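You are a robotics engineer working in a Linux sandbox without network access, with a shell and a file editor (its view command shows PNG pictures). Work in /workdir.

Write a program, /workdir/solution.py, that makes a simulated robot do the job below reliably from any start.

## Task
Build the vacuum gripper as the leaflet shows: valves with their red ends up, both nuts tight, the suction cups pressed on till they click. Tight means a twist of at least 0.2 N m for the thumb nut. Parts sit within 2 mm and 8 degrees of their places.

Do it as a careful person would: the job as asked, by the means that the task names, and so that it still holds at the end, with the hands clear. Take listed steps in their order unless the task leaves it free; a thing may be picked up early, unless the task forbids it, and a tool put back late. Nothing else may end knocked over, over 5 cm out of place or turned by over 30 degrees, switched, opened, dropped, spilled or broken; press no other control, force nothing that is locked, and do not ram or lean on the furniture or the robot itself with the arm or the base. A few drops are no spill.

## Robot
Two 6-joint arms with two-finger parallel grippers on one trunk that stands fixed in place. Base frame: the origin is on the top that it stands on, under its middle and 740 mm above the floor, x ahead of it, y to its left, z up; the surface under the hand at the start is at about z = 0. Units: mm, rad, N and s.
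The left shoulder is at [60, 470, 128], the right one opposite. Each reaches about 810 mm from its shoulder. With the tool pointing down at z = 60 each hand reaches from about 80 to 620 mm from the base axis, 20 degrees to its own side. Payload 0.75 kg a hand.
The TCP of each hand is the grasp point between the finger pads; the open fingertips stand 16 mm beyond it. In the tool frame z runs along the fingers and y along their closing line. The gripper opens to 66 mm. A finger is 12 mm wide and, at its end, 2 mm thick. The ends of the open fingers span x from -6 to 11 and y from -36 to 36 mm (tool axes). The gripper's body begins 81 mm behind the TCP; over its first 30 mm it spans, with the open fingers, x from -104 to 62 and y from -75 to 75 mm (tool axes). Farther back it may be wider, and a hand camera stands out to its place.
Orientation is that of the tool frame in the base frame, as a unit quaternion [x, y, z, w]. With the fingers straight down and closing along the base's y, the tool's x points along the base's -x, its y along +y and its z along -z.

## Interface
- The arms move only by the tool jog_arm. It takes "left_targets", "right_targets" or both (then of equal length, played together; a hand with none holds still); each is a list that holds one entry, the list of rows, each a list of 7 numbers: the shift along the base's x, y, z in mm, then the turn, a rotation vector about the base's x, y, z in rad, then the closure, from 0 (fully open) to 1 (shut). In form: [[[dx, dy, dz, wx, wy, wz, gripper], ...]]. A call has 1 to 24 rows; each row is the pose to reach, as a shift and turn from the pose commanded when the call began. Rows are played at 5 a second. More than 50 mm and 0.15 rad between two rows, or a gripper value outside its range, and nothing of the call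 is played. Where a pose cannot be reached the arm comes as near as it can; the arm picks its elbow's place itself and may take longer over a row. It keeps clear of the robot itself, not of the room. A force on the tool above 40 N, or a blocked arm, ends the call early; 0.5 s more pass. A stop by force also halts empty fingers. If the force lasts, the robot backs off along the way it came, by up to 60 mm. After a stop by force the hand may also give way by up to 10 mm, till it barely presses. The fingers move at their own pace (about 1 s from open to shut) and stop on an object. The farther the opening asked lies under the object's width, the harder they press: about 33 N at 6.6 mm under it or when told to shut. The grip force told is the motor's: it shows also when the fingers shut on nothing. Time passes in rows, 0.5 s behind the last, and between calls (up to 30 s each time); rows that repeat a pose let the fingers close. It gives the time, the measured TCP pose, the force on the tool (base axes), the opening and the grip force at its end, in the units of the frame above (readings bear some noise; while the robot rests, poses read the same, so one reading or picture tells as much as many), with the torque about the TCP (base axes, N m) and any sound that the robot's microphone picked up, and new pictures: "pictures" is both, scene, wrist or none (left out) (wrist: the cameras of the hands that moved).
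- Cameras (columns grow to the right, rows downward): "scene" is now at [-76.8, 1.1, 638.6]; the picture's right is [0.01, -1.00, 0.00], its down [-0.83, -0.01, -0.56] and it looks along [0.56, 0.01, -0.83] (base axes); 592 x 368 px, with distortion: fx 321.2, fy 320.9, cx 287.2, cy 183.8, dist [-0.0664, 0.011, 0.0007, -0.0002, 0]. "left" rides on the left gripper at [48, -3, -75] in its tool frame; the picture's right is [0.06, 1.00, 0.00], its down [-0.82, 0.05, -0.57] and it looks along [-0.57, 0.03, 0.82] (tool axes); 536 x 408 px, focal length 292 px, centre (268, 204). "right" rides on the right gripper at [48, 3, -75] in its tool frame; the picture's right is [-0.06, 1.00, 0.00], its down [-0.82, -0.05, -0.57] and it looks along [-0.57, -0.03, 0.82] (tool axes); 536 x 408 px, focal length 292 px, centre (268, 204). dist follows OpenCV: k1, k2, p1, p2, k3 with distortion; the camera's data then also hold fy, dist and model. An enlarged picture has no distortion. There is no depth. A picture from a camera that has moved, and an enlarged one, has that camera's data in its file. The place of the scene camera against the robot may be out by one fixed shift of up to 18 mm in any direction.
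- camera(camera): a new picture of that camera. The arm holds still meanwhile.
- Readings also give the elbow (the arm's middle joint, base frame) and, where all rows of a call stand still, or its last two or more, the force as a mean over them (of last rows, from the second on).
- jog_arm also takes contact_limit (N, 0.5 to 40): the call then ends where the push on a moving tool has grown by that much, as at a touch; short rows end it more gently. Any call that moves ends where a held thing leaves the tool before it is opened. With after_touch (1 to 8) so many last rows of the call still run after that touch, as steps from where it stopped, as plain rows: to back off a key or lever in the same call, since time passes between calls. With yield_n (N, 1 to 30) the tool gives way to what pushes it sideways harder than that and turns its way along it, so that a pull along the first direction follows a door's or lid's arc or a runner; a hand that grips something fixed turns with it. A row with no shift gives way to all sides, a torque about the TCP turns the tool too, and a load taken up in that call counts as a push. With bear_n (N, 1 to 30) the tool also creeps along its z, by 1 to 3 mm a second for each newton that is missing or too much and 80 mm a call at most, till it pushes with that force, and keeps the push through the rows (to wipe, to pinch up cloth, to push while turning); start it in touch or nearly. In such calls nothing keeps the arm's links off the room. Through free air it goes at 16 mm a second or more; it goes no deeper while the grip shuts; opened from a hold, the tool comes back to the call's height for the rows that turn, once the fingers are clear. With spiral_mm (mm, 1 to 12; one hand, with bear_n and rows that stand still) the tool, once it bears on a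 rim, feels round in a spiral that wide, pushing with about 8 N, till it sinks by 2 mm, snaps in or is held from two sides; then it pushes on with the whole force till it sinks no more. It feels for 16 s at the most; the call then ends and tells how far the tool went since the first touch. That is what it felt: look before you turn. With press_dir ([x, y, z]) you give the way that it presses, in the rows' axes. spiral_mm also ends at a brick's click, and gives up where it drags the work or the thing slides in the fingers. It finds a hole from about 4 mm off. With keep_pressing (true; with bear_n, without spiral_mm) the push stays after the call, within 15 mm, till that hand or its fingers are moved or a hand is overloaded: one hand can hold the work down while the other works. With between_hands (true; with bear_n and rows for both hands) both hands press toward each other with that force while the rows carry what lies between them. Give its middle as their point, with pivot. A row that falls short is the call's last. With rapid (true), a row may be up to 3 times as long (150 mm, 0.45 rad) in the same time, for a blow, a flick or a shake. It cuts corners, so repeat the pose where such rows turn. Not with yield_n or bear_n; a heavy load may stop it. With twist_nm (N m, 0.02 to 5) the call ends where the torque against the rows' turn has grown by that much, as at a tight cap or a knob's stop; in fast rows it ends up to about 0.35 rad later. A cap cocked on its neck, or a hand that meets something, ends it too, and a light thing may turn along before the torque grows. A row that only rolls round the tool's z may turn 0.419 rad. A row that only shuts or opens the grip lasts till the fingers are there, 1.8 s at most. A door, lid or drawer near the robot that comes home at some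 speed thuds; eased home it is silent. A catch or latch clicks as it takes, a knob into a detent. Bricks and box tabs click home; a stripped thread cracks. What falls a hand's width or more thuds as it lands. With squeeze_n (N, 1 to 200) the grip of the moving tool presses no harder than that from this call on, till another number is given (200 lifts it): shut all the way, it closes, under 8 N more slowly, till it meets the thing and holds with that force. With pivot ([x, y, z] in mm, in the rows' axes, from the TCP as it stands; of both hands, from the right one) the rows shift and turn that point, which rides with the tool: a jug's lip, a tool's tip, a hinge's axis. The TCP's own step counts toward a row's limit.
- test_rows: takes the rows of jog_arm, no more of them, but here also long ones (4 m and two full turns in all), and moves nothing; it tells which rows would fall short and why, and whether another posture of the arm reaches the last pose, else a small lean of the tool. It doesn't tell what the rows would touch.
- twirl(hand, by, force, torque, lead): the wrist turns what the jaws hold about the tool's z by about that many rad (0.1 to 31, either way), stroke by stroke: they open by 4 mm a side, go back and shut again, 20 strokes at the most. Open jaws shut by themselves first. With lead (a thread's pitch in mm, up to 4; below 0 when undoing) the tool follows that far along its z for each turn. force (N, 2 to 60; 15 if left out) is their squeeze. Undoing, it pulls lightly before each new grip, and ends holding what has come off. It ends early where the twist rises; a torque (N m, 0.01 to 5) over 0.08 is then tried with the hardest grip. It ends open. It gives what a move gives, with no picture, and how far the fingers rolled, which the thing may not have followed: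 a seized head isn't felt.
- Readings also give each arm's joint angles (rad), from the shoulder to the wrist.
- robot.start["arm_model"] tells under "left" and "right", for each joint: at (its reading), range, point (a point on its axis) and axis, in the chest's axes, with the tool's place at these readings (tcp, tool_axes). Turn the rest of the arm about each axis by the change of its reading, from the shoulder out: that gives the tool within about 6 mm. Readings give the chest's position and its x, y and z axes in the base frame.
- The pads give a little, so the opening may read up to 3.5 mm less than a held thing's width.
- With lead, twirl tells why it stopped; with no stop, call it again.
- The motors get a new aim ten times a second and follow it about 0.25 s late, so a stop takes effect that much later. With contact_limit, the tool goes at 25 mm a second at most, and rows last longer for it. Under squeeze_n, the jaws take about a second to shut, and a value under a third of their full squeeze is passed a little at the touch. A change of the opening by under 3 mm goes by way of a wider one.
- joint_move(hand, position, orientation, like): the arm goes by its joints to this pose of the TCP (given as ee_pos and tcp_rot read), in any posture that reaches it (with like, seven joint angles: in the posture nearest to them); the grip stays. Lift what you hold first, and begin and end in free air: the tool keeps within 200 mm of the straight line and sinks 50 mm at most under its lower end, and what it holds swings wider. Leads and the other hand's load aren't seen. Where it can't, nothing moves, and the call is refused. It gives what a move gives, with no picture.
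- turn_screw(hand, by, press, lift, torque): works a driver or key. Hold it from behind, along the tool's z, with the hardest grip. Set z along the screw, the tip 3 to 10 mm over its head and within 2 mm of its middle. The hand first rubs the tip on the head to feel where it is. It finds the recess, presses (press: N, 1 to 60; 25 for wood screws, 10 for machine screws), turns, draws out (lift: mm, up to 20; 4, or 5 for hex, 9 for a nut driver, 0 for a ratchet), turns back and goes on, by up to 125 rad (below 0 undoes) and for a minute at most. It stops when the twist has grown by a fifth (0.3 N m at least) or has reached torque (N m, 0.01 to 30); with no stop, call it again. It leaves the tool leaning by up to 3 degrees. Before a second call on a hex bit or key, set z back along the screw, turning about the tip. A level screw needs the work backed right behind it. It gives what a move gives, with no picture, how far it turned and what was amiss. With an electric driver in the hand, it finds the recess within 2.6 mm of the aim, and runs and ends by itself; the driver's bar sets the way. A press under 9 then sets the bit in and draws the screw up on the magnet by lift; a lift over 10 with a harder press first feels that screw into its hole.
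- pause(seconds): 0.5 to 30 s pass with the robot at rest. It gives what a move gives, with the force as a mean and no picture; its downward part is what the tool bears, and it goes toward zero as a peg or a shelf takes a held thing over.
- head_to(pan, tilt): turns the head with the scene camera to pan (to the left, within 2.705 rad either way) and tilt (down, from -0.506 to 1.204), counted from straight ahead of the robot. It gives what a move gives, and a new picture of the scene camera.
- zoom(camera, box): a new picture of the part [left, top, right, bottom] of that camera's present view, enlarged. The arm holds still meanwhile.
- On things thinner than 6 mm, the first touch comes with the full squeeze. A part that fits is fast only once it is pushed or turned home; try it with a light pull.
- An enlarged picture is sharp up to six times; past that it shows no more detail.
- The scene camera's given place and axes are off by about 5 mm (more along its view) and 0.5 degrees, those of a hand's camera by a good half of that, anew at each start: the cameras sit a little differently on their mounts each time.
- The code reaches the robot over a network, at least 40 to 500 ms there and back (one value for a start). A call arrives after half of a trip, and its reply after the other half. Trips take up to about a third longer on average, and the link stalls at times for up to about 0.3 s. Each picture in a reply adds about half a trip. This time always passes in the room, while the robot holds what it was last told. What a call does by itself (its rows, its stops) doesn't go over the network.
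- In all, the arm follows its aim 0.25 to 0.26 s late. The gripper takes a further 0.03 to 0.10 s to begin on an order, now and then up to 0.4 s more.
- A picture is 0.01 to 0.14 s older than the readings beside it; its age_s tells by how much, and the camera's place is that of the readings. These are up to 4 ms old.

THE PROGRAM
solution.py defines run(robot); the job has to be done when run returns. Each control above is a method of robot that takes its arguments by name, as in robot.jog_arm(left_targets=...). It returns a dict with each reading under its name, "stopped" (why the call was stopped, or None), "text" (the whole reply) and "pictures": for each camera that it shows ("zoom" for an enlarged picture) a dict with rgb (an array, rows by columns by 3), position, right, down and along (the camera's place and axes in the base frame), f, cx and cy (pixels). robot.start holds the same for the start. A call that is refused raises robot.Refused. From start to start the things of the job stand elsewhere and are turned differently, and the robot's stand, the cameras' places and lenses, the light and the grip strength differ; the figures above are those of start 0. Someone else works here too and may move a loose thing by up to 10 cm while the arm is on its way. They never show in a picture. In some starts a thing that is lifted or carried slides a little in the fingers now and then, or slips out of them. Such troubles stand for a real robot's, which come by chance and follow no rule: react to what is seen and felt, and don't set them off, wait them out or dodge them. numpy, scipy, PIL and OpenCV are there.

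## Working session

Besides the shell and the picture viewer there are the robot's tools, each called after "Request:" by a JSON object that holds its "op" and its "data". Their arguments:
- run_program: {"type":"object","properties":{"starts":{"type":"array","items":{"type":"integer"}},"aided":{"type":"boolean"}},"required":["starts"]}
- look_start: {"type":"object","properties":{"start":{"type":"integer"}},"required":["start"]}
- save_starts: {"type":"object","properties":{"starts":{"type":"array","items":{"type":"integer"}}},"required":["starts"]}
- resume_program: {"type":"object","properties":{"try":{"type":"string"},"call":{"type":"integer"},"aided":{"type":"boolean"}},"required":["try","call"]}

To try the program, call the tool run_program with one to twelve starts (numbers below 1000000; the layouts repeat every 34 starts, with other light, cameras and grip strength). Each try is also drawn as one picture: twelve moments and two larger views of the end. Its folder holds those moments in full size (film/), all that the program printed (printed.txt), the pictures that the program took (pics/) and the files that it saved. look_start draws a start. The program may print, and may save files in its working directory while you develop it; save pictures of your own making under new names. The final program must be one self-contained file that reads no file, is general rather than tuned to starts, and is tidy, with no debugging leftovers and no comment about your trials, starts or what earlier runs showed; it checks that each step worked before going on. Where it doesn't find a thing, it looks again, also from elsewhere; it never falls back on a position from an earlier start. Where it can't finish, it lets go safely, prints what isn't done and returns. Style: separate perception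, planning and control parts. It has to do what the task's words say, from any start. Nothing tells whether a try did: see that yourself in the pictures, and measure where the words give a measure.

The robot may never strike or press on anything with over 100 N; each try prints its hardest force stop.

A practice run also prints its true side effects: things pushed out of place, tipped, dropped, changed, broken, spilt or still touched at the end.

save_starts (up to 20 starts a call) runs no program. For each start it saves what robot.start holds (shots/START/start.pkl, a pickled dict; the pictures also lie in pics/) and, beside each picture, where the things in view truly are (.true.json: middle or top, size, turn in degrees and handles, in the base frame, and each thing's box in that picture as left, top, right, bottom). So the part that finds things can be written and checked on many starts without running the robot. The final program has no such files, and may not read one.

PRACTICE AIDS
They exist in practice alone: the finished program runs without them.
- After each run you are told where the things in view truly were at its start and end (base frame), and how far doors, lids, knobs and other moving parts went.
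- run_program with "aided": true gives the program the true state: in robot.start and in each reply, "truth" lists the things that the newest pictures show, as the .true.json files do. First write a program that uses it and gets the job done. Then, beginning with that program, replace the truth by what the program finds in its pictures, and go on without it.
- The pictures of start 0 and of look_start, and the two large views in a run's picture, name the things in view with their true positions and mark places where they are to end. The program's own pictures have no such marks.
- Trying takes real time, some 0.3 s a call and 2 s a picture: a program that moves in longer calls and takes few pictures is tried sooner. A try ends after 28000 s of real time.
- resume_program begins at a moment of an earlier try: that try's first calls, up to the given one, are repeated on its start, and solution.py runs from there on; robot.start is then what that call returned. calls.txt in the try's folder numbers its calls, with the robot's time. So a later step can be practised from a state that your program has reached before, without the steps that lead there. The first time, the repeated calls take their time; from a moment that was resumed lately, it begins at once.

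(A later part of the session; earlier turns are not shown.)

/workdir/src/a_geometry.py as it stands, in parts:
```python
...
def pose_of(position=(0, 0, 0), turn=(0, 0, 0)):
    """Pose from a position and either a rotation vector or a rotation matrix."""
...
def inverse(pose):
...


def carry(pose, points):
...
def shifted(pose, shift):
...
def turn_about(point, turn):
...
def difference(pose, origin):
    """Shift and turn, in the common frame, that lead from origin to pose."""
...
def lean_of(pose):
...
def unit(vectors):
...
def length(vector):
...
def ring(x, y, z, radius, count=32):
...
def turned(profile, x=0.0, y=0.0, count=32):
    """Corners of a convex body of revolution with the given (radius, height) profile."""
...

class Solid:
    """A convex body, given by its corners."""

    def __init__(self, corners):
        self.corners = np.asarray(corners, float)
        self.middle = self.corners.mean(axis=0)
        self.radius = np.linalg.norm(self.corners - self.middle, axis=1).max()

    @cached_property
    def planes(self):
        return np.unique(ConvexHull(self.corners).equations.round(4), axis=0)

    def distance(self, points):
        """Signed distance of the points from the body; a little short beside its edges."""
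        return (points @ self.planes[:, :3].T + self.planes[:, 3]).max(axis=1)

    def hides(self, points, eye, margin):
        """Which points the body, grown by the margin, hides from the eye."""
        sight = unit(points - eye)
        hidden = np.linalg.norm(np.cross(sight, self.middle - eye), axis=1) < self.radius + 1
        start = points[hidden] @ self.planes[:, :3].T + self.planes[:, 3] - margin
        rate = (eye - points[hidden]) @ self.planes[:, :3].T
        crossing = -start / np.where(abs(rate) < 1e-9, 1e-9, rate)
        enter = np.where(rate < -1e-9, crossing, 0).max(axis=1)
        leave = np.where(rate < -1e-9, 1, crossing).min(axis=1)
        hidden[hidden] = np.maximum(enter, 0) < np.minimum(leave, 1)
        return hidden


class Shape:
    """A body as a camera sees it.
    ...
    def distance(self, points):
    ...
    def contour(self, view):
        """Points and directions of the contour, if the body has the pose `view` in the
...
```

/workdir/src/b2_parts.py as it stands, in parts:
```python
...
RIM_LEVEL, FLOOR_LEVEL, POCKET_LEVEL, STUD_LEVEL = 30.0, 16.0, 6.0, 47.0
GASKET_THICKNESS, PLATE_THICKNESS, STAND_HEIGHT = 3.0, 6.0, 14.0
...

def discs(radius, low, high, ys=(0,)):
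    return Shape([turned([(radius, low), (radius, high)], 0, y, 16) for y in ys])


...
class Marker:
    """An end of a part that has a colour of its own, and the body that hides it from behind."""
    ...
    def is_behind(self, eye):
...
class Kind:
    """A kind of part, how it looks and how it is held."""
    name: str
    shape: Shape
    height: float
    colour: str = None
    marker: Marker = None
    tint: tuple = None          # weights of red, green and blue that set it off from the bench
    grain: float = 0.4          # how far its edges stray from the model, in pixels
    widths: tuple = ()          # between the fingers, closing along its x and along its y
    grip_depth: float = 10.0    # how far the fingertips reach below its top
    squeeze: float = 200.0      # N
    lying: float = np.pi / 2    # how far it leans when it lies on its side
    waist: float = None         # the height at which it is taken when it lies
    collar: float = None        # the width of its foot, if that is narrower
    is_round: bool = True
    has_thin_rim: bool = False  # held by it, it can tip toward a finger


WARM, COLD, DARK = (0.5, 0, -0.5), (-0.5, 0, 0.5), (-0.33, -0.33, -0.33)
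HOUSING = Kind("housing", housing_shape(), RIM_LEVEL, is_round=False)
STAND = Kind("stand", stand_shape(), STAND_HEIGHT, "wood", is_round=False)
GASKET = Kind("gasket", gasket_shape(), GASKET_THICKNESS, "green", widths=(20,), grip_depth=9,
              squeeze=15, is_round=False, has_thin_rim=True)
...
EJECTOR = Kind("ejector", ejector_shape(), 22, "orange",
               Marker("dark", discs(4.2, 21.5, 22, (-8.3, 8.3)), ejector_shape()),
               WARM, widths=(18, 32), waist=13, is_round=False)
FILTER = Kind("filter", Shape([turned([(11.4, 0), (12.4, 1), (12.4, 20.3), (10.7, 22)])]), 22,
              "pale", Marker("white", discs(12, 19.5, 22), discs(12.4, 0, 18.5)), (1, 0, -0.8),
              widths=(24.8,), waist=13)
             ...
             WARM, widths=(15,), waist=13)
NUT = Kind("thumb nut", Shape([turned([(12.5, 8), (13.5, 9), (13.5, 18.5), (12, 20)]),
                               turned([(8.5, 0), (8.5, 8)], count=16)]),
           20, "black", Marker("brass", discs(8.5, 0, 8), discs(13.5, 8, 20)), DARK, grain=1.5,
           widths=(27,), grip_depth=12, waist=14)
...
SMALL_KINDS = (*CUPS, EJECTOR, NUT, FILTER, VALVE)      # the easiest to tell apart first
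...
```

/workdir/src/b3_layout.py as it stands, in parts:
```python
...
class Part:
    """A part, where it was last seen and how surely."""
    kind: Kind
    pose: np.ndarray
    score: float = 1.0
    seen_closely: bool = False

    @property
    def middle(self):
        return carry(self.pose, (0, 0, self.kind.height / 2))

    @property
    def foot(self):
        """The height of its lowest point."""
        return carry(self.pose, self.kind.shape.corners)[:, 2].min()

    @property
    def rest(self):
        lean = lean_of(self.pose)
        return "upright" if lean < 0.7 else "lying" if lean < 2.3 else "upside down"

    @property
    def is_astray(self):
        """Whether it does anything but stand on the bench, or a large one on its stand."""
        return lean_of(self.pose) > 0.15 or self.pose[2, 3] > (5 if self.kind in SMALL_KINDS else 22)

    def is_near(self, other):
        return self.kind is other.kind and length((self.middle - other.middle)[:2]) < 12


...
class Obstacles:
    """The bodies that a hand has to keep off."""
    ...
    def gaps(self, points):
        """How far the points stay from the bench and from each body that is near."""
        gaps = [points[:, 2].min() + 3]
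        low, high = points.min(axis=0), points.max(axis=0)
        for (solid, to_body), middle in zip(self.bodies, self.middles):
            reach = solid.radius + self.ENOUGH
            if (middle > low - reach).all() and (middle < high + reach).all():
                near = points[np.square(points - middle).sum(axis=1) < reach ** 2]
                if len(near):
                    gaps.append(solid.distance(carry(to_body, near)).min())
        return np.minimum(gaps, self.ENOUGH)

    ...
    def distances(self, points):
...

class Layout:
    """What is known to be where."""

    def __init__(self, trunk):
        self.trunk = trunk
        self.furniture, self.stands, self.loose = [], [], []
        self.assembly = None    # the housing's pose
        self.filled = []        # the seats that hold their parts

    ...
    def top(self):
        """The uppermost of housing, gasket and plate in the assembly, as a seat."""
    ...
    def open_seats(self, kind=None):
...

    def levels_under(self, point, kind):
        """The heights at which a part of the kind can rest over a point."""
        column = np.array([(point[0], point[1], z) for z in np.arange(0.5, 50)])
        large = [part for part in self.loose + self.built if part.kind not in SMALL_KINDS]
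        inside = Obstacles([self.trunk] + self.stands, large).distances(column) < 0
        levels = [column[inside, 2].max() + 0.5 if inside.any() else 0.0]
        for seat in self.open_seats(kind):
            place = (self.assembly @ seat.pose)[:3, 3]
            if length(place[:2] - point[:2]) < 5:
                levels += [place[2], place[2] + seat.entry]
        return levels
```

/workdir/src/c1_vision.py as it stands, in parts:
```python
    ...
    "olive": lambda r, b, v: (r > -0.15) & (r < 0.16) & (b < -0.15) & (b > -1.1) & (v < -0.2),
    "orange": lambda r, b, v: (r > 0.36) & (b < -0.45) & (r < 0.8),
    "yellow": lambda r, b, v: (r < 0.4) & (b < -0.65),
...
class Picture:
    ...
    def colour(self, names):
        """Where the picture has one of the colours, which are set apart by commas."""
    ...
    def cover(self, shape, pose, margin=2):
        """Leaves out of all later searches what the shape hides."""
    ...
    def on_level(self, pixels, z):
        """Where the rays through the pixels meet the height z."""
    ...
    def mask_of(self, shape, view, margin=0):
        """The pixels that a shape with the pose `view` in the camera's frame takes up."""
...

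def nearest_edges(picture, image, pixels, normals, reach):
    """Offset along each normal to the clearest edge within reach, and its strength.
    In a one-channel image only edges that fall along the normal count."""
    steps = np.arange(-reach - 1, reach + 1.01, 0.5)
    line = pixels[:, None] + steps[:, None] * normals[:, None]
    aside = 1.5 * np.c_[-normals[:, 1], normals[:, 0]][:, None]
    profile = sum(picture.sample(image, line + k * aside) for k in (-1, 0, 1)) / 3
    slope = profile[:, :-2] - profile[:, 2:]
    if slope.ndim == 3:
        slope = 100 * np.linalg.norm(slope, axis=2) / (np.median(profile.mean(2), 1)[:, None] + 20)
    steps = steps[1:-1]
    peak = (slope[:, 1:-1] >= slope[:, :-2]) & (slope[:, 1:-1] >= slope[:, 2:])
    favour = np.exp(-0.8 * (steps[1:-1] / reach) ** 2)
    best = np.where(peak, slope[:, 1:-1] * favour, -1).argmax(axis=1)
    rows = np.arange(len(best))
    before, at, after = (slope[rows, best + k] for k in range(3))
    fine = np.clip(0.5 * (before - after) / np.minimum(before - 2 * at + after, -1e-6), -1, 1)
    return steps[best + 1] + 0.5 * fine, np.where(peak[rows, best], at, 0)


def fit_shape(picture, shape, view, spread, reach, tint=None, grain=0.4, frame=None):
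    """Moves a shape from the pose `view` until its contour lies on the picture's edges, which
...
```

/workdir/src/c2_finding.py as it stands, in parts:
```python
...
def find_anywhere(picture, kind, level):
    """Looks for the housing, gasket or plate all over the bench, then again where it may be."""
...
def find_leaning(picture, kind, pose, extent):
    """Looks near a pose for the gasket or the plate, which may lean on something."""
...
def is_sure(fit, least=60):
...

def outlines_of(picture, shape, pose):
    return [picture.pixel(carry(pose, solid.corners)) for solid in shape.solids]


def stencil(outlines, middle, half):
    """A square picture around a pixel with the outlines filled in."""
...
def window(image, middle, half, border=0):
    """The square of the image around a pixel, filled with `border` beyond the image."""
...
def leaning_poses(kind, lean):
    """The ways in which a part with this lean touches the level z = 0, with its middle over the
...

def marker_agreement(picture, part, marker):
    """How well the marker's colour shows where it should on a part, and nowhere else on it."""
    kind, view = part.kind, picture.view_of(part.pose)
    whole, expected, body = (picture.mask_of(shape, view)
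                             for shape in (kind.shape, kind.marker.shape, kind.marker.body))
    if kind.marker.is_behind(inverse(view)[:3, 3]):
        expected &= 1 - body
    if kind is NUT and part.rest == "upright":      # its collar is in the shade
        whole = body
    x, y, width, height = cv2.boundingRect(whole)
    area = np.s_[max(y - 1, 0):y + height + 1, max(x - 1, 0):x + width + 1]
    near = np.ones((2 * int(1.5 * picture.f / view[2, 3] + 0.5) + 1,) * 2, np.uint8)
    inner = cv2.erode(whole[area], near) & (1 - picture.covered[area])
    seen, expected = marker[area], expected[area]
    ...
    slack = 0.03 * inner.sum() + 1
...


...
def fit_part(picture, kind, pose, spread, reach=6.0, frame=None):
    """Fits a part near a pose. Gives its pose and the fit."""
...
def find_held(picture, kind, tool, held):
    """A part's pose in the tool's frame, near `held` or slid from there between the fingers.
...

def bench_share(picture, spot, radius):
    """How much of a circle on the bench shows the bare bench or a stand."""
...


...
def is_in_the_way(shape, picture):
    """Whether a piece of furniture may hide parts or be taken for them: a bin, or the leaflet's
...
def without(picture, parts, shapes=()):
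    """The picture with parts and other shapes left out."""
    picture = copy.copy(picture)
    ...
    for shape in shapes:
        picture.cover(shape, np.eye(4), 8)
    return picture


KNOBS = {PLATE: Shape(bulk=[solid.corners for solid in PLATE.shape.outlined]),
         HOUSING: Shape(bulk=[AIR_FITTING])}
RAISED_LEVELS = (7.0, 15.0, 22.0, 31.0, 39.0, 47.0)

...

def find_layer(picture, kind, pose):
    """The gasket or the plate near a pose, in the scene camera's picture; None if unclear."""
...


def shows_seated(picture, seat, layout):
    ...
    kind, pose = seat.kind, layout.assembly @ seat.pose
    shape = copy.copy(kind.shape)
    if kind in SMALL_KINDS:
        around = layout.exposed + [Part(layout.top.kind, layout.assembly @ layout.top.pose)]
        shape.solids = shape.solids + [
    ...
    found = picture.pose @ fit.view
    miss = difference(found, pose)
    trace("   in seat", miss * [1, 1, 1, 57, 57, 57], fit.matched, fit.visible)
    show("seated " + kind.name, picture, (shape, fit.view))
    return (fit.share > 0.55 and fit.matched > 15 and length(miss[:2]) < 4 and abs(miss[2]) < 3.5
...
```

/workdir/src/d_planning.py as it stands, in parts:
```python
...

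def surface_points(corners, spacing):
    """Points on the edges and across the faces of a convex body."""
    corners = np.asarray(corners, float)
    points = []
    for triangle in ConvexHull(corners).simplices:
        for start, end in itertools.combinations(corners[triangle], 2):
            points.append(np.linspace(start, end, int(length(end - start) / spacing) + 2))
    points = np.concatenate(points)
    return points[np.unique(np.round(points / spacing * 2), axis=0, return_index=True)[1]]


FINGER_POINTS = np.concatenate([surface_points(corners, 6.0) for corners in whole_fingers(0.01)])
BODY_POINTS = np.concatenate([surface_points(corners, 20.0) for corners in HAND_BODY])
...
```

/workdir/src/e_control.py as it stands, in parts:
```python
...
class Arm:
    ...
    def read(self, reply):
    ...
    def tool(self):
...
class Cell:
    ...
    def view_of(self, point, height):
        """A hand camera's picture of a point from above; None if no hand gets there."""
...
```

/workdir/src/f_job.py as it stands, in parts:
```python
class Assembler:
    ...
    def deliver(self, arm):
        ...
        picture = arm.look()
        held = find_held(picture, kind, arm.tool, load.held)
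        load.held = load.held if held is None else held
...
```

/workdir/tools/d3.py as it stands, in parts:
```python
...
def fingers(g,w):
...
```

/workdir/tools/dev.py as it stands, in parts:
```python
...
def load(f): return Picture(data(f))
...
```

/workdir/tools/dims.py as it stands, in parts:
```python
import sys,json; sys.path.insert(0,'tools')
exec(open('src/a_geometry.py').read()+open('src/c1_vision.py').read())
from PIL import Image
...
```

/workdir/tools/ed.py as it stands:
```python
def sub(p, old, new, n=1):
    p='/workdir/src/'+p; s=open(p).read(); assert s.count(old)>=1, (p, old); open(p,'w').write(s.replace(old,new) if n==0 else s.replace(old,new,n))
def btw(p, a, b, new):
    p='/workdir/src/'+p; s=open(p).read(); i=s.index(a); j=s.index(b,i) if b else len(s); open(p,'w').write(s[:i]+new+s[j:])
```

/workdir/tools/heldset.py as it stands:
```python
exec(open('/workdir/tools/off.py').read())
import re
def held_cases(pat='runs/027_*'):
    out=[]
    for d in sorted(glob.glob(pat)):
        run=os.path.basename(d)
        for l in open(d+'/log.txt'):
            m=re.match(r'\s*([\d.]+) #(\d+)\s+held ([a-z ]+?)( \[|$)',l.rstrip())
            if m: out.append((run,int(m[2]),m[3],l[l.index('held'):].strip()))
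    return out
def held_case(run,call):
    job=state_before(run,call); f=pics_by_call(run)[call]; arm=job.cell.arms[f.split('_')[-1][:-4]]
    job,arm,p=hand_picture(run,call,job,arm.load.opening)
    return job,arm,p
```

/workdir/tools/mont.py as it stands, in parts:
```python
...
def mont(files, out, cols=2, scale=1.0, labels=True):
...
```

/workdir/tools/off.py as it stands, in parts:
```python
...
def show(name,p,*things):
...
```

```bash
cd /workdir
cat > /tmp/e1.py <<'E'
exec(open('/workdir/tools/ed.py').read())
# geometry: surface_points moves here
btw('d_planning.py','def surface_points','FINGER_POINTS =','')
sub('a_geometry.py','''class Solid:
''','''def surface_points(corners, spacing):
    """Points on the edges and across the faces of a convex body."""
    points = []
    for triangle in ConvexHull(corners).simplices:
        for start, end in itertools.combinations(corners[triangle], 2):
            points.append(np.linspace(start, end, int(length(end - start) / spacing) + 2))
    points = np.concatenate(points)
    return points[np.unique(np.round(points / spacing * 2), axis=0, return_index=True)[1]]


class Solid:
''')
sub('a_geometry.py','''    def distance(self, points):
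        return np.min([solid.distance(points) for solid in self.solids], axis=0)
''','''    @cached_property
    def skin(self):
        """Points on the convex hull of the whole."""
        return surface_points(self.corners, 8.0 if np.ptp(self.corners) < 100 else 14.0)

    def among(self, bodies):
        """The same shape, partly hidden by convex bodies with the given corners."""
        shape = copy.copy(self)
        shape.solids = self.solids + [Solid(corners) for corners in bodies]
        return shape
''')
# parts
sub('b2_parts.py','''def discs(radius''','''def filter_shape():
    """Both of its ends have the same bright cap."""
    body = turned([(10.7, 0), (12.4, 1.7), (12.4, 20.3), (10.7, 22)])
    return Shape([body], [ring(0, 0, 22, 10.7)[::-1], ring(0, 0, 0, 10.7)])


def valve_shape():
    body = turned([(6, 0), (7.5, 1.4), (7.5, 21.6), (7.1, 22)])
    return Shape([body], [ring(0, 0, 18.5, 7.5)[::-1]], holes=[ring(0, 0, 22, 2.55)])


def discs(radius''')
btw('b2_parts.py','FILTER = Kind','NUT = Kind','''FILTER = Kind("filter", filter_shape(), 22, "pale", tint=(1, 0, -0.8), widths=(24.8,), waist=11,
              is_reversible=True)
VALVE = Kind("valve", valve_shape(), 22, "reddish, brass, olive",
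             Marker("red", discs(7.5, 18.5, 22), discs(7.5, 0, 18.5)), WARM, widths=(15,), waist=13)
''')
sub('b2_parts.py','''    has_thin_rim: bool''','''    is_reversible: bool = False     # the same either way up
    has_thin_rim: bool''')
btw('b3_layout.py','    def levels_under',None,'''    def relief(self):
        parts = [part for part in self.loose + self.built if part.kind not in SMALL_KINDS]
        bodies = [solid.corners for stand in self.stands for solid in stand.solids]
        bodies += [carry(part.pose, solid.corners) for part in parts + self.exposed
                   for solid in part.kind.shape.solids]
        due = self.open_seats()[:1]
        pockets = [carry(self.assembly @ seat.pose, seat.kind.shape.corners * (1.2, 1.2, 0))
                   for seat in self.open_seats(*(seat.kind for seat in due))
                   if seat.kind in (EJECTOR, FILTER, VALVE)]
        return Relief(sorted(bodies, key=lambda corners: corners[:, 2].max()) + pockets)
''')
sub('b3_layout.py','''class Layout:''','''class Relief:
    """The height of what stands on each square millimetre of the bench. Of bodies that overlap,
    the last counts."""
    CORNER, SIZE = np.array([-200, -800]), np.array([1100, 1600])

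    def __init__(self, bodies):
        self.heights = np.zeros(self.SIZE[::-1], np.float32)
        for corners in bodies:
            outline = cv2.convexHull(np.round(corners[:, :2] - self.CORNER).astype(np.int32))
            cv2.fillConvexPoly(self.heights, outline, float(corners[:, 2].max()))

    def supports(self, points):
        """How far each set of points would have to rise to rest on top."""
        index = np.round(points[..., :2] - self.CORNER).astype(int).clip(0, self.SIZE - 1)
        return (self.heights[index[..., 1], index[..., 0]] - points[..., 2]).max(axis=-1)


class Layout:''')
sub('b3_layout.py','gaps = [points[:, 2].min() + 3]','gaps = [points[:, 2].min() + 0.5]')
sub('c1_vision.py','"orange": lambda r, b, v: (r > 0.36) & (b < -0.45) & (r < 0.8),','"orange": lambda r, b, v: (r > 0.36) & (r < 0.8) & (b < 0.2 - r),')
E
python /tmp/e1.py; grep -n "shape.distance\|\.distance(" src/*.py
```

```text
src/b3_layout.py:57:                    gaps.append(solid.distance(carry(to_body, near)).min())
src/b3_layout.py:66:        return np.min([solid.distance(carry(to_body, points)) for solid, to_body in self.bodies],
```

```bash
cd /workdir && cp -r src /tmp/src_027 && cat > /tmp/e2.py <<'E'
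exec(open('/workdir/tools/ed.py').read())
btw('c2_finding.py','def marker_agreement','def bench_share','''def fit_part(picture, kind, pose, spread, reach=6.0, frame=None, among=()):
    """Fits a part near a pose, maybe among convex bodies that hide some of it.
    Gives its pose and the fit."""
    shape = kind.shape.among(carry(inverse(pose), corners) for corners in among)
    fit = fit_shape(picture, shape, picture.view_of(pose), spread, reach, kind.tint, kind.grain,
                    frame)
    return picture.pose @ fit.view, fit


def disc(radius):
    return cv2.getStructuringElement(cv2.MORPH_ELLIPSE, (2 * int(radius + 0.5) + 1,) * 2)


class Search:
    """Looks for a kind of small part in a picture. Without a relief, it rests on the bench."""
    SLANTS = (0.35, 0.7, 1.0, 1.9, 2.25, 2.7)   # of a part that leans on something

    def __init__(self, picture, kind, relief=None):
        self.picture, self.kind, self.relief = copy.copy(picture), kind, relief
        mask = picture.colour(kind.colour)
        self.marker = picture.colour(kind.marker.colour) if kind.marker else None
        if kind is EJECTOR:
            self.marker &= 1 - mask
            mask |= self.marker & cv2.morphologyEx(mask, cv2.MORPH_CLOSE, np.ones((31, 31)))
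        elif kind is NUT:
            mask |= cv2.dilate(self.marker, disc(1)) & cv2.dilate(mask, np.ones((31, 31)))
        mask = cv2.morphologyEx(mask, cv2.MORPH_CLOSE, np.ones((3, 3)))
        self.mask = cv2.morphologyEx(mask, cv2.MORPH_OPEN, np.ones((3, 3)))

    def all_parts(self):
        """The parts that show, each as its silhouette gives it."""
        picture, kind, found = self.picture, self.kind, []
        _, _, blobs, centres = cv2.connectedComponentsWithStats(self.mask & (1 - picture.covered))
        for (_, _, width, height, area), pixel in zip(blobs[1:], centres[1:] + 0.5):
            spot = picture.on_level(pixel, 0)
            expected = (kind.widths[0] * picture.f / length(spot - picture.pose[:3, 3])) ** 2
            if not 0.3 * expected < area < 10 * expected or not -60 < spot[0] < 750:
                continue
            for _ in range(1 + int(area / expected / 0.9)):
                part = self._resting(pixel, max(width, height) // 2)
                if part.score < 0.4:
                    break
                found.append(part)
                picture.cover(kind.shape, part.pose, 1)
        return found

    def _resting(self, pixel, slide):
        best = Part(self.kind, np.eye(4), -1.0)
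        for lean, doubt in zip(self.kind.rests, (0, 0.08, 0.06)):
            if best.score < 0.9:
                part = self._silhouettes(lean, pixel, slide)[0]
                part.score -= doubt
                best = max(best, part, key=lambda part: part.score)
        return best

    def _silhouettes(self, lean, pixel, slide):
        """The parts with a given lean that best explain the colours near a pixel."""
        parts = [self._match(rest, pixel, slide, level) for rest in leaning_poses(self.kind, lean)
                 for level in self._levels(rest, pixel)]
        parts = sorted(parts, key=lambda part: -part.score)[:6]
        for part in parts:
            part.score -= self._marker_fault(part)
        return sorted(parts, key=lambda part: -part.score)

    def _levels(self, rest, pixel):
        """The levels at which a part, seen at a pixel, would lie on something."""
        if self.relief is None:
            return [0.0]
        middle, levels = Part(self.kind, rest).middle, np.arange(58.0)
        points = (carry(rest, self.kind.shape.skin) - middle) * (0.8, 0.8, 1)
        centres = self.picture.on_level(pixel, levels[:, None] + middle[2])
        rise = self.relief.supports(points + centres[:, None])
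        return np.unique(np.round(levels + rise)[abs(rise) < abs(rise).min() + 0.8])

    def _match(self, rest, pixel, slide, level):
        """Slides a pose about a pixel to where its silhouette best fills the mask."""
        picture, middle = self.picture, Part(self.kind, rest).middle
        pose = shifted(rest, picture.on_level(pixel, level + middle[2]) - middle)
        outlines = [picture.pixel(carry(pose, solid.corners)) for solid in self.kind.shape.solids]
        half = int(min(1.3 * max(abs(outline - pixel).max() for outline in outlines), 300)) + 3
        inside = stencil(outlines, pixel, half)
        around = cv2.dilate(inside, np.ones((half // 5 * 2 + 3,) * 2)) - inside
        seen = 1 - window(picture.covered, pixel, half + slide, 1).astype(np.float32)
        filled = window(self.mask, pixel, half + slide) * seen
        within, beside, visible = (
            cv2.matchTemplate(image, template.astype(np.float32), cv2.TM_CCORR)
            for image, template in ((filled, inside), (filled, around), (seen, inside)))
        score = within / np.maximum(visible, 0.75 * inside.sum()) - 0.6 * beside / around.sum()
        _, value, _, place = cv2.minMaxLoc(score)
        pixel = np.floor(pixel) + 0.5 + place - slide
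        level = min(self._levels(rest, pixel), key=lambda other: abs(other - level))
        return Part(self.kind, shifted(rest, picture.on_level(pixel, level + middle[2]) - middle),
                    value)

    def _marker_fault(self, part):
        """How badly the marker's colour is missing where it should show, or shows elsewhere."""
        picture, kind, view = self.picture, self.kind, self.picture.view_of(part.pose)
        if kind.marker is None:
            return 0.0
        whole, expected, body = (picture.mask_of(shape, view)
                                 for shape in (kind.shape, kind.marker.shape, kind.marker.body))
        if kind.marker.is_behind(inverse(view)[:3, 3]):
            expected &= 1 - body
        if kind is NUT and part.rest == "upright":      # its collar is in the shade
            whole = body
        x, y, width, height = cv2.boundingRect(whole)
        area = np.s_[max(y - 1, 0):y + height + 1, max(x - 1, 0):x + width + 1]
        near = disc(1.5 * picture.f / max(view[2, 3], 40))
        inner = cv2.erode(whole[area], near) & (1 - picture.covered[area])
        seen, expected = self.marker[area], expected[area]
        agreed = (seen & cv2.dilate(expected, near)) + (expected & cv2.dilate(seen, near))
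        slack = 0.03 * inner.sum() + 1
        return 0.3 * float(1 - ((agreed * inner).sum() + slack)
                           / (((seen + expected) * inner).sum() + slack))

    def _colour_score(self, part):
        """How well a part's silhouette is filled with its colours, and nothing around it."""
        picture, view = self.picture, self.picture.view_of(part.pose)
        inside, seen = picture.mask_of(self.kind.shape, view), 1 - picture.covered
        scale = picture.f / max(view[2, 3], 40)
        around = cv2.dilate(inside, disc(4 * scale)) - cv2.dilate(inside, disc(0.7 * scale))
        within, beside = ((self.mask & region & seen).sum() / ((region & seen).sum() + 1)
                          for region in (inside, around))
        return float(within - beside) - self._marker_fault(part)

    def _judged(self, pose, fit):
        part = Part(self.kind, pose, seen_closely=True)
        points = len(self.kind.shape.contour(fit.view)[0])
        edges = fit.matched / max(fit.visible, 0.5 * points, 1)
        part.score = 0.6 * edges + 0.4 * self._colour_score(part)
        part.fit, part.terms = fit, (edges, self._colour_score(part))  # dev
        return part

    def refined(self, part, bodies, loosely=False):
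        """A part placed exactly by its edges, and judged by these and by its colours."""
        rise, give = (2.5 if part.foot > 5 else 1.2), (0.03 if part.is_astray else 0.005)
        spin = 0.01 if self.kind.is_round and part.is_level else 0.2
        spread = (4, 4, 4, 0.2, 0.2, 0.2) if loosely else (3, 3, rise, give, give, spin)
        bodies = [corners for corners in bodies
                  if (np.clip(part.middle, corners.min(0), corners.max(0)) - part.middle).ptp() < 30]
        return self._judged(*fit_part(self.picture, self.kind, part.pose, spread, 7,
                                      pose_of(part.middle), bodies))

    def examine(self, sighting, bodies):
        """The pose that best explains a sighting: a resting one or, failing that, any."""
        pixel = self.picture.pixel(sighting.middle)
        slide = int(8 * self.picture.f / length(sighting.middle - self.picture.pose[:3, 3]))
        found = [self.refined(part, bodies) for lean in self.kind.rests
                 for part in self._silhouettes(lean, pixel, slide)[:3]]
        best = max(found, key=lambda part: part.score)
        if best.score < CLEAR:
            guesses = [part for lean in self.SLANTS
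                       for part in self._silhouettes(lean, pixel, slide)[:2]]
            for guess in sorted(guesses, key=lambda part: -part.score)[:8] + [best]:
                part = self.refined(self.refined(guess, bodies, True), bodies, True)
                part.score -= 0.08
                best = max(best, part, key=lambda part: part.score)
        return best

    def in_hand(self, tool, held):
        """A part's pose in the tool's frame, near `held` or slid from there between the fingers.
        None if the picture doesn't bear out any."""
        kind, top = self.kind, carry(held, (0, 0, self.kind.height))
        spread = (2, 0.4, 2.5, 0.08 if kind.has_thin_rim else 0.004, 0.08, 0.004)
        found, to_beat = None, 0.45
        for swing, down, sway in itertools.product(
                (0, -0.2, 0.2, -0.45, 0.45), (0, -5, 5), (0, -0.2, 0.2)[:1 + 2 * kind.has_thin_rim]):
            slid = pose_of((0, 0, down)) @ turn_about(top, (sway, swing, 0)) @ held
            pose, fit = fit_part(self.picture, kind, tool @ slid, spread, 8,
                                 tool @ pose_of(top + (0, 0, down)))
            score = self._judged(pose, fit).score if kind in SMALL_KINDS else fit.share
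            pose = inverse(tool) @ pose
            score -= 0.35 * length(difference(pose, held)[3:]) + 0.01 * length(
                carry(pose, (0, 0, kind.height)) - top)
            if score > to_beat and fit.matched > 15:
                found, to_beat = pose, score
                best = fit  # dev
            if to_beat > CLEAR:
                break
        trace("   held", kind.name, *(() if found is None else (carry(found, (0, 0, kind.height)) - top, difference(found, held)[3:] * 57, best.matched, best.visible, to_beat)))
        show("held " + kind.name, self.picture, (kind.shape, self.picture.view_of(tool @ (held if found is None else found))))
        return found


''')
sub('c2_finding.py','''def outlines_of(picture, shape, pose):
    return [picture.pixel(carry(pose, solid.corners)) for solid in shape.solids]


''','''CLEAR = 0.8     # the score of a small part that leaves no doubt


''')
sub('c2_finding.py','''(np.clip(part.middle, corners.min(0), corners.max(0)) - part.middle).ptp() < 30]''','''length(part.middle.clip(corners.min(0), corners.max(0)) - part.middle) < 30]''')
btw('c2_finding.py','RAISED_LEVELS =','def find_layer','''

def clear_view(picture, kind, layout):
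    """The picture without the known things that could be taken for a small part of a kind."""
    others = [part for part in layout.loose if part.kind in SMALL_KINDS and (
        part.kind is not kind and part.score > 0.65)]
    return without(picture, layout.exposed + others, [layout.trunk] + [
        shape for shape in layout.furniture if is_in_the_way(shape, picture)])


def without_knobs(picture, layout):
    picture = copy.copy(picture)
    for part in layout.large_parts:
        if part.kind in KNOBS:
            picture.cover(KNOBS[part.kind], part.pose, 3)
    return picture


def find_parts(picture, kind, layout, raised=False):
    """The loose parts of a kind that the layout doesn't know yet, the clearest first.
    If `raised`, small ones may also rest on the assembly or on something else."""
    if kind not in SMALL_KINDS:
        fit = find_anywhere(picture, kind, STAND_HEIGHT)
        return [Part(kind, picture.pose @ fit.view, fit.share)] if is_sure(fit) else []
    picture, large = clear_view(picture, kind, layout), layout.large_parts
    room = Obstacles(layout.furniture + [layout.trunk], [])
    found = [part for part in Search(without(picture, large), kind).all_parts()
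             if abs(part.middle[1]) < 580 and bench_share(picture, part.middle, 32) > 0.25
             and room.distances(part.middle[None])[0] > 3]
    if raised:
        supports = Obstacles(layout.stands, large)
        found += [part for part in Search(without_knobs(picture, layout), kind,
                                          layout.relief()).all_parts()
                  if supports.distances(part.middle[None])[0] < 30]
    distinct = []
    for part in sorted(found, key=lambda part: -part.score):
        sight = unit(part.middle - picture.pose[:3, 3])
        apart = [length(np.cross(other.middle - part.middle, sight)) for other in distinct]
        if min(apart, default=np.inf) > 11 and not any(map(part.is_near, layout.loose)):
            distinct.append(part)
    return distinct


def find_again(picture, part, layout):
    """A loose part as a hand's camera shows it, at or near its last place; None if it's gone."""
    kind = part.kind
    if kind not in SMALL_KINDS:
        fit = find_leaning(picture, kind, part.pose, 20)
        show("sight " + kind.name, picture, (kind.shape, fit.view))
        trace("   refined", fit.matched, fit.visible)
        return Part(kind, picture.pose @ fit.view, fit.share, True) if is_sure(fit) else None
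    search = Search(clear_view(picture, kind, layout), kind, layout.relief())
    bodies = layout.bodies()
    best = search.refined(part, bodies)
    if best.score < CLEAR:
        sightings = sorted(find_parts(picture, kind, layout, raised=True),
                           key=lambda other: length(other.middle - part.middle))
        for other in sightings[:3]:
            if best.score < 0.55 or length((other.middle - part.middle)[:2]) < 20:
                best = max(best, search.examine(other, bodies), key=lambda part: part.score)
    show("sight " + kind.name, search.picture, (kind.shape, best.fit.view))
    trace("   refined", (best.middle - part.middle), "lean %.0f" % np.degrees(lean_of(best.pose)), best.fit.matched, best.fit.visible, np.array(best.terms), best.score)
    return best if best.score > 0.55 else None


''')
btw('c2_finding.py','''    shape = copy.copy(kind.shape)
    if kind in SMALL_KINDS:
        around''','''    miss = difference(found, pose)''','''    found, fit = fit_part(picture, kind, pose, (2, 2, 2, 0.02, 0.02, 0.02), 7,
                          among=layout.bodies(hollow=True) if kind in SMALL_KINDS else ())
''')
sub('c2_finding.py','show("seated " + kind.name, picture, (shape, fit.view))','show("seated " + kind.name, picture, (kind.shape, fit.view))')
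sub('c2_finding.py','layout.bodies(hollow=True)','layout.bodies()')
sub('c2_finding.py','picture.cover(shape, np.eye(4), 8)','picture.cover(shape, np.eye(4), 4)')
btw('b3_layout.py','    def relief',None,'''    def bodies(self):
        """The corners of the convex bodies that a small part can rest on or hide behind."""
        return [solid.corners for stand in self.stands for solid in stand.solids] + [
            carry(part.pose, solid.corners) for part in self.large_parts + self.exposed
            for solid in part.kind.shape.solids]

    def relief(self):
        pockets = [carry(self.assembly @ seat.pose, seat.kind.shape.corners * (1.2, 1.2, 0))
                   for seat in self.open_seats() if seat.pose[2, 3] < FLOOR_LEVEL]
        return Relief(sorted(self.bodies(), key=lambda corners: corners[:, 2].max()) + pockets)
''')
sub('b3_layout.py','''    @property
    def top(self):''','''    @property
    def large_parts(self):
        return [part for part in self.loose + self.built if part.kind not in SMALL_KINDS]

    @property
    def top(self):''')
sub('b2_parts.py','''    has_thin_rim: bool = False  # held by it, it can tip toward a finger
''','''    has_thin_rim: bool = False  # held by it, it can tip toward a finger

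    @property
    def rests(self):
        """How far it can lean when it is left to itself."""
        return (0, self.lying, np.pi)[:3 - self.is_reversible]
''')
sub('b2_parts.py','''    @property
    def is_astray(self):''','''    @property
    def is_level(self):
        return abs(self.pose[2, 2]) > 0.99

    @property
    def is_astray(self):''')
sub('f_job.py','held = find_held(picture, kind, arm.tool, load.held)','held = Search(picture, kind).in_hand(arm.tool, load.held)')
E
python /tmp/e2.py && cat > /tmp/t4.py <<'E'
exec(open('/workdir/tools/heldset.py').read())
import collections
C=held_cases(sys.argv[1]); st=collections.defaultdict(list); ims=[]; t0=time.time()
OUT=[]
trace=lambda *a:OUT.append(a)
for run,call,name,old in C:
    job,arm,p=held_case(run,call); k=arm.load.part.kind
    if k.name!=name or arm.load.tries>0: continue
    SHOWN.clear(); OUT.clear()
    f=Search(p,k).in_hand(arm.tool,arm.load.held); o=OUT[-1]
    if f is not None: st[name].append((length(o[2]),length(o[3]),o[-1]))
    if f is None or length(o[2])>3 or length(o[3])>6:
        print(len(ims),run,call,*[x.round(1) if isinstance(x,np.ndarray) else round(x,2) if isinstance(x,float) else x for x in o[1:]],'| old',re.sub(r'\s+',' ',old)[5+len(name):])
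        c=p.pixel(carry(arm.tool@arm.load.held,(0,0,k.height/2))).astype(int); h=75
        ims.append(cv2.resize(np.pad(SHOWN[-1],((h,h),(h,h),(0,0)))[c[1]:c[1]+2*h,c[0]:c[0]+2*h],None,fx=1.5,fy=1.5))
for k,v in st.items():
    v=np.array(v); print(k,len(v),np.percentile(v[:,0],[50,90]).round(1),np.percentile(v[:,1],[50,90]).round(1),np.percentile(v[:,2],[0,10,50]).round(2))
mont(ims,sys.argv[2],8,1.0); print(time.time()-t0)
E
python /tmp/t4.py 'runs/027_*' v/a.png
```

```text
Traceback (most recent call last):
  File "/tmp/e2.py", line 296, in <module>
    sub('b2_parts.py','''    @property
    ~~~^^^^^^^^^^^^^^^^^^^^^^^^^^^^^^^
  File "<string>", line 2, in sub
AssertionError: ('/workdir/src/b2_parts.py', '    @property\n    def is_astray(self):')
python3.13: can't open file '/tmp/t4.py': [Errno 2] No such file or directory
```

```bash
cd /workdir && python - <<'E'
exec(open('/workdir/tools/ed.py').read())
sub('b3_layout.py','''    @property
    def is_astray(self):''','''    @property
    def is_level(self):
        return abs(self.pose[2, 2]) > 0.99

    @property
    def is_astray(self):''')
sub('f_job.py','held = find_held(picture, kind, arm.tool, load.held)','held = Search(picture, kind).in_hand(arm.tool, load.held)')
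E
cat > /tmp/t4.py <<'E'
exec(open('/workdir/tools/heldset.py').read())
import collections
C=held_cases(sys.argv[1]); st=collections.defaultdict(list); ims=[]; t0=time.time()
OUT=[]
trace=lambda *a:OUT.append(a)
for run,call,name,old in C:
    job,arm,p=held_case(run,call); k=arm.load.part.kind
    if k.name!=name or arm.load.tries>0: continue
    SHOWN.clear(); OUT.clear()
    f=Search(p,k).in_hand(arm.tool,arm.load.held); o=OUT[-1]
    if f is not None: st[name].append((length(o[2]),length(o[3]),o[-1]))
    if f is None or length(o[2])>3 or length(o[3])>6:
        print(len(ims),run,call,*[x.round(1) if isinstance(x,np.ndarray) else round(x,2) if isinstance(x,float) else x for x in o[1:]],'| old',re.sub(r'\s+',' ',old)[5+len(name):])
        c=p.pixel(carry(arm.tool@arm.load.held,(0,0,k.height/2))).astype(int); h=75
        ims.append(cv2.resize(np.pad(SHOWN[-1],((h,h),(h,h),(0,0)))[c[1]:c[1]+2*h,c[0]:c[0]+2*h],None,fx=1.5,fy=1.5))
for k,v in st.items():
    v=np.array(v); print(k,len(v),np.percentile(v[:,0],[50,90]).round(1),np.percentile(v[:,1],[50,90]).round(1),np.percentile(v[:,2],[0,10,50]).round(2))
mont(ims,sys.argv[2],8,1.0); print(time.time()-t0)
E
python /tmp/t4.py 'runs/027_*' v/a.png
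```

```text
0 027_start0 237 cup plate [ 2.2 -0.2 -0.4] [  0.1 -10.8   0.1] 87 99 0.79 | old  [ 2.18 -0.2 -0.36] [ 0.09 -10.84 0.11] 87 99
1 027_start1 61 filter [-2.1 -0.2 -1. ] [ 0.   8.7 -0. ] 73 107 0.51 | old  [-0.29 -0.23 -1.34] [ 0.03 1.5 -0. ] 56 62
2 027_start1 475 large cup | old 
3 027_start1 553 large cup [ 2.3 -0.1 -0.1] [-11.5  -3.9  -0.4] 96 111 0.81 | old  [ 2.42 -0.11 -0.17] [-11.51 -4.24 -0.42] 97 111
4 027_start10 65 filter [-2.6  0.   1. ] [ 0.   9.2 -0. ] 80 117 0.59 | old  [-0.14 -0.05 0. ] [0. 0.34 0. ] 57 65
5 027_start12 61 filter | old  [-0.08 0.04 -4.8 ] [ -0.01 -30.57 -0. ] 61 85
6 027_start12 85 valve [-2.7 -0.1  0.5] [ 0.   6.4 -0. ] 47 58 0.79 | old  [-2.75 -0.07 0.55] [ 0.01 6.38 -0. ] 47 47
7 027_start17 204 valve [-2.6 -0.   2.2] [-0.   4.5  0. ] 41 61 0.7 | old  [-0.12 -0.05 -0.6 ] [ 0.01 -0.13 -0. ] 34 45
8 027_start17 572 large cup [-0.6  0.  -3. ] [ 2.5  0.3 -0.3] 96 124 0.81 | old  [-0.66 -0.01 -3.17] [ 2.38 0.87 -0. ] 91 123
9 027_start17 677 large cup [-3.  -0.1 -0.2] [-2.5  4.6  0.5] 108 148 0.73 | old  [-3.07 -0.1 -0.1 ] [-2.59 4.53 0.01] 106 149
10 027_start19 219 valve [-0.7 -0.2 -0.7] [ 0.  12.7  0. ] 82 95 0.82 | old  [-0.94 -0.16 -0.5 ] [-0. 20.46 -0.01] 71 80
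11 027_start19 512 large cup [-3.7  0.1  2.3] [-0.   8.5  0.8] 156 176 0.77 | old  [-3.77 0.12 2.44] [-0.42 8.49 -0. ] 146 169
12 027_start19 601 small cup [-4.4 -0.3  2.4] [-3.5  7.3  0.8] 95 131 0.64 | old  [-4.34 -0.1 2.13] [-3.06 7.56 -0. ] 94 135
13 027_start3 75 filter [-2.1 -0.   1. ] [ 0.   7.3 -0. ] 80 117 0.63 | old  [ 0.09 -0.03 0.16] [ 0.01 -0.26 0. ] 64 66
14 027_start3 166 valve [-0.2  0.1 -0.8] [-0.  11.4 -0. ] 43 52 0.81 | old  [ 1.04 -0.02 -3.64] [-0. 2.07 -0. ] 37 43
15 027_start3 256 gasket [ 0.5 -0.   1.9] [  6.2 -10.3   0.5] 92 122 0.66 | old  [ 0.48 -0.03 1.94] [ 6.15 -10.33 0.46] 92 122
16 027_start4 273 valve [ 0.1 -0.  -4. ] [-0.  18.2 -0. ] 85 93 0.79 | old  [ 0.05 -0.04 -3.92] [-0. 18.22 -0. ] 69 78
17 027_start4 290 valve [ 1.2  0.1 -3.7] [ 0.  -1.1  0. ] 45 55 0.76 | old  [ 0.01 0.12 -1.98] [ 0.01 0.42 -0. ] 35 44
18 027_start7 67 filter [-2.7  0.   1.2] [ 0.   9.5 -0. ] 83 114 0.58 | old  [ 0.08 -0.02 -0.1 ] [0.01 0.19 0. ] 57 64
19 027_start9 65 ejector [ 3.2 -0.2  1.5] [-0.  1. -0.] 139 147 0.92 | old  [ 3.21 -0.18 1.53] [-0.03 1.05 -0. ] 139 147
ejector 10 [1.4 2.2] [1.1 1.5] [0.85 0.86 0.92]
filter 9 [2.  2.8] [5.1 9.2] [0.5  0.51 0.63]
valve 69 [1.2 2.2] [0.8 2.3] [0.64 0.73 0.8 ]
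gasket 9 [1.1 2.1] [0.3 2.8] [0.66 0.86 0.94]
cup plate 9 [0.6 2. ] [0.2 2.7] [0.79 0.83 0.87]
thumb nut 25 [0.6 1.2] [0.5 1.5] [0.82 0.88 0.94]
large cup 29 [1.1 2.9] [0.8 3.8] [0.73 0.76 0.89]
small cup 12 [0.7 1.5] [1.1 5.6] [0.64 0.74 0.8 ]
27.942091703414917
```

View /workdir/v/a.png

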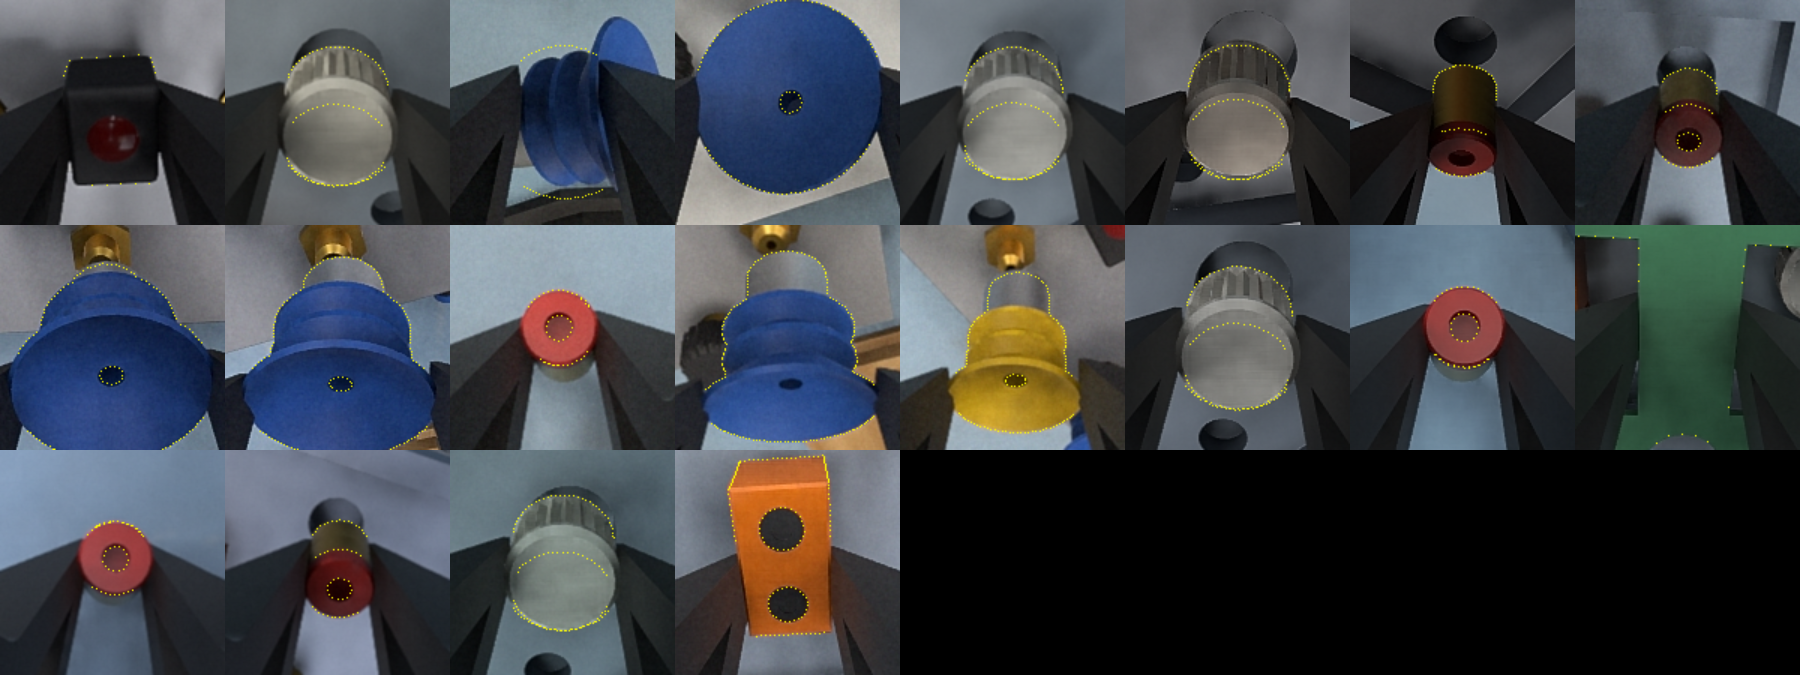

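```bash
cd /workdir && python - <<'E'
exec(open('/workdir/tools/ed.py').read())
btw('b2_parts.py','def filter_shape','def valve_shape','')
sub('b2_parts.py','''FILTER = Kind("filter", filter_shape(), 22, "pale", tint=(1, 0, -0.8), widths=(24.8,), waist=11,
              is_reversible=True)''','''FILTER = Kind("filter", Shape([turned([(10.9, 0), (12.4, 1.5), (12.4, 20.5), (10.9, 22)])]), 22,
              "pale", tint=(1, 0, -0.8), widths=(24.8,), waist=11, is_reversible=True)''')
sub('c1_vision.py','''    best = np.where(peak, slope[:, 1:-1] * favour, -1).argmax(axis=1)''','''    clarity = slope if image.ndim == 3 else np.tanh(slope / SAT)
    best = np.where(peak, clarity[:, 1:-1] * favour, -1).argmax(axis=1)''')
sub('c1_vision.py','def nearest_edges','SAT = float(__import__("os").environ.get("SAT", 8))\ndef nearest_edges')
E
(SAT=1000 python /tmp/t4.py 'runs/027_*' v/b.png > /tmp/o1.txt &  SAT=6 python /tmp/t4.py 'runs/027_*' v/a.png > /tmp/o2.txt; wait); cut -c1-110 /tmp/o1.txt | grep -v "cup \[\|plate \[\|gasket \["; cut -c1-110 /tmp/o2.txt
```

```text
1 027_start1 475 large cup | old 
3 027_start12 61 filter [-2.2  0.   0.8] [ -0.  -30.5  -0. ] 57 88 0.49 | old  [-0.08 0.04 -4.8 ] [ -0.01 -30.
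4 027_start12 85 valve [-2.7 -0.1  0.5] [ 0.   6.4 -0. ] 47 58 0.79 | old  [-2.75 -0.07 0.55] [ 0.01 6.38 -0. 
5 027_start17 204 valve [-2.6 -0.   2.2] [-0.   4.5  0. ] 41 61 0.7 | old  [-0.12 -0.05 -0.6 ] [ 0.01 -0.13 -0
8 027_start19 219 valve [-0.7 -0.2 -0.7] [ 0.  12.7  0. ] 82 95 0.82 | old  [-0.94 -0.16 -0.5 ] [-0. 20.46 -0.
11 027_start3 166 valve [-0.2  0.1 -0.8] [-0.  11.4 -0. ] 43 52 0.81 | old  [ 1.04 -0.02 -3.64] [-0. 2.07 -0. 
13 027_start4 273 valve [ 0.1 -0.  -4. ] [-0.  18.2 -0. ] 85 93 0.79 | old  [ 0.05 -0.04 -3.92] [-0. 18.22 -0.
14 027_start4 290 valve [ 1.2  0.1 -3.7] [ 0.  -1.1  0. ] 45 55 0.76 | old  [ 0.01 0.12 -1.98] [ 0.01 0.42 -0.
15 027_start9 65 ejector [ 3.2 -0.2  1.5] [-0.  1. -0.] 139 147 0.92 | old  [ 3.21 -0.18 1.53] [-0.03 1.05 -0.
ejector 10 [1.4 2.2] [1.1 1.5] [0.85 0.86 0.92]
filter 10 [0.7 2.2] [0.6 4.6] [0.49 0.56 0.78]
valve 69 [1.2 2.2] [0.8 2.3] [0.64 0.73 0.8 ]
gasket 9 [1.1 2.1] [0.3 2.8] [0.66 0.86 0.94]
cup plate 9 [0.6 2. ] [0.2 2.7] [0.79 0.83 0.87]
thumb nut 25 [0.6 1.2] [0.5 1.5] [0.82 0.88 0.94]
large cup 29 [1.1 2.9] [0.8 3.8] [0.73 0.76 0.89]
small cup 12 [0.7 1.5] [1.1 5.6] [0.64 0.74 0.8 ]
27.432480812072754
0 027_start0 237 cup plate [ 2.2 -0.2 -0.4] [  0.1 -10.8   0.1] 87 99 0.79 | old  [ 2.18 -0.2 -0.36] [ 0.09 -1
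1 027_start1 475 large cup | old 
2 027_start1 553 large cup [ 2.3 -0.1 -0.1] [-11.5  -3.9  -0.4] 96 111 0.81 | old  [ 2.42 -0.11 -0.17] [-11.51
3 027_start12 61 filter [-2.3  0.   0.7] [ -0.  -31.3   0. ] 65 88 0.54 | old  [-0.08 0.04 -4.8 ] [ -0.01 -30.
4 027_start12 85 valve [-2.7 -0.1  0.5] [ 0.   6.4 -0. ] 47 58 0.79 | old  [-2.75 -0.07 0.55] [ 0.01 6.38 -0. 
5 027_start17 204 valve [-2.6 -0.   2.2] [-0.   4.5  0. ] 41 61 0.7 | old  [-0.12 -0.05 -0.6 ] [ 0.01 -0.13 -0
6 027_start17 572 large cup [-0.6  0.  -3. ] [ 2.5  0.3 -0.3] 96 124 0.81 | old  [-0.66 -0.01 -3.17] [ 2.38 0.
7 027_start17 677 large cup [-3.  -0.1 -0.2] [-2.5  4.6  0. ] 107 147 0.73 | old  [-3.07 -0.1 -0.1 ] [-2.59 4.
8 027_start19 219 valve [-0.7 -0.2 -0.7] [ 0.  12.7  0. ] 82 95 0.82 | old  [-0.94 -0.16 -0.5 ] [-0. 20.46 -0.
9 027_start19 512 large cup [-3.7  0.1  2.4] [0.  8.5 0.8] 156 176 0.77 | old  [-3.77 0.12 2.44] [-0.42 8.49 -
10 027_start19 601 small cup [-4.4 -0.3  2.4] [-3.5  7.4  0.8] 95 131 0.63 | old  [-4.34 -0.1 2.13] [-3.06 7.5
11 027_start3 166 valve [-0.2  0.1 -0.8] [-0.  11.3 -0. ] 44 52 0.82 | old  [ 1.04 -0.02 -3.64] [-0. 2.07 -0. 
12 027_start3 256 gasket [ 0.5 -0.   1.9] [  6.2 -10.3   0.5] 92 122 0.66 | old  [ 0.48 -0.03 1.94] [ 6.15 -10
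13 027_start4 273 valve [ 0.1 -0.  -4. ] [-0.  18.2 -0. ] 85 93 0.79 | old  [ 0.05 -0.04 -3.92] [-0. 18.22 -0.
14 027_start4 290 valve [ 1.2  0.1 -3.6] [ 0.  -1.1  0. ] 46 55 0.77 | old  [ 0.01 0.12 -1.98] [ 0.01 0.42 -0.
15 027_start9 65 ejector [ 3.2 -0.2  1.5] [-0.  1. -0.] 139 147 0.92 | old  [ 3.21 -0.18 1.53] [-0.03 1.05 -0.
ejector 10 [1.4 2.2] [1.1 1.5] [0.85 0.86 0.92]
filter 10 [0.7 2.2] [0.6 4.7] [0.54 0.57 0.78]
valve 69 [1.1 2.2] [0.7 2.4] [0.64 0.73 0.8 ]
gasket 9 [1.1 2.1] [0.3 2.8] [0.66 0.86 0.94]
cup plate 9 [0.6 2. ] [0.2 2.7] [0.79 0.83 0.87]
thumb nut 25 [0.6 1.2] [0.5 1.6] [0.82 0.87 0.94]
large cup 29 [1.1 2.9] [0.8 3.8] [0.73 0.76 0.89]
small cup 12 [0.7 1.5] [1.1 5.5] [0.63 0.74 0.8 ]
27.70897388458252
```

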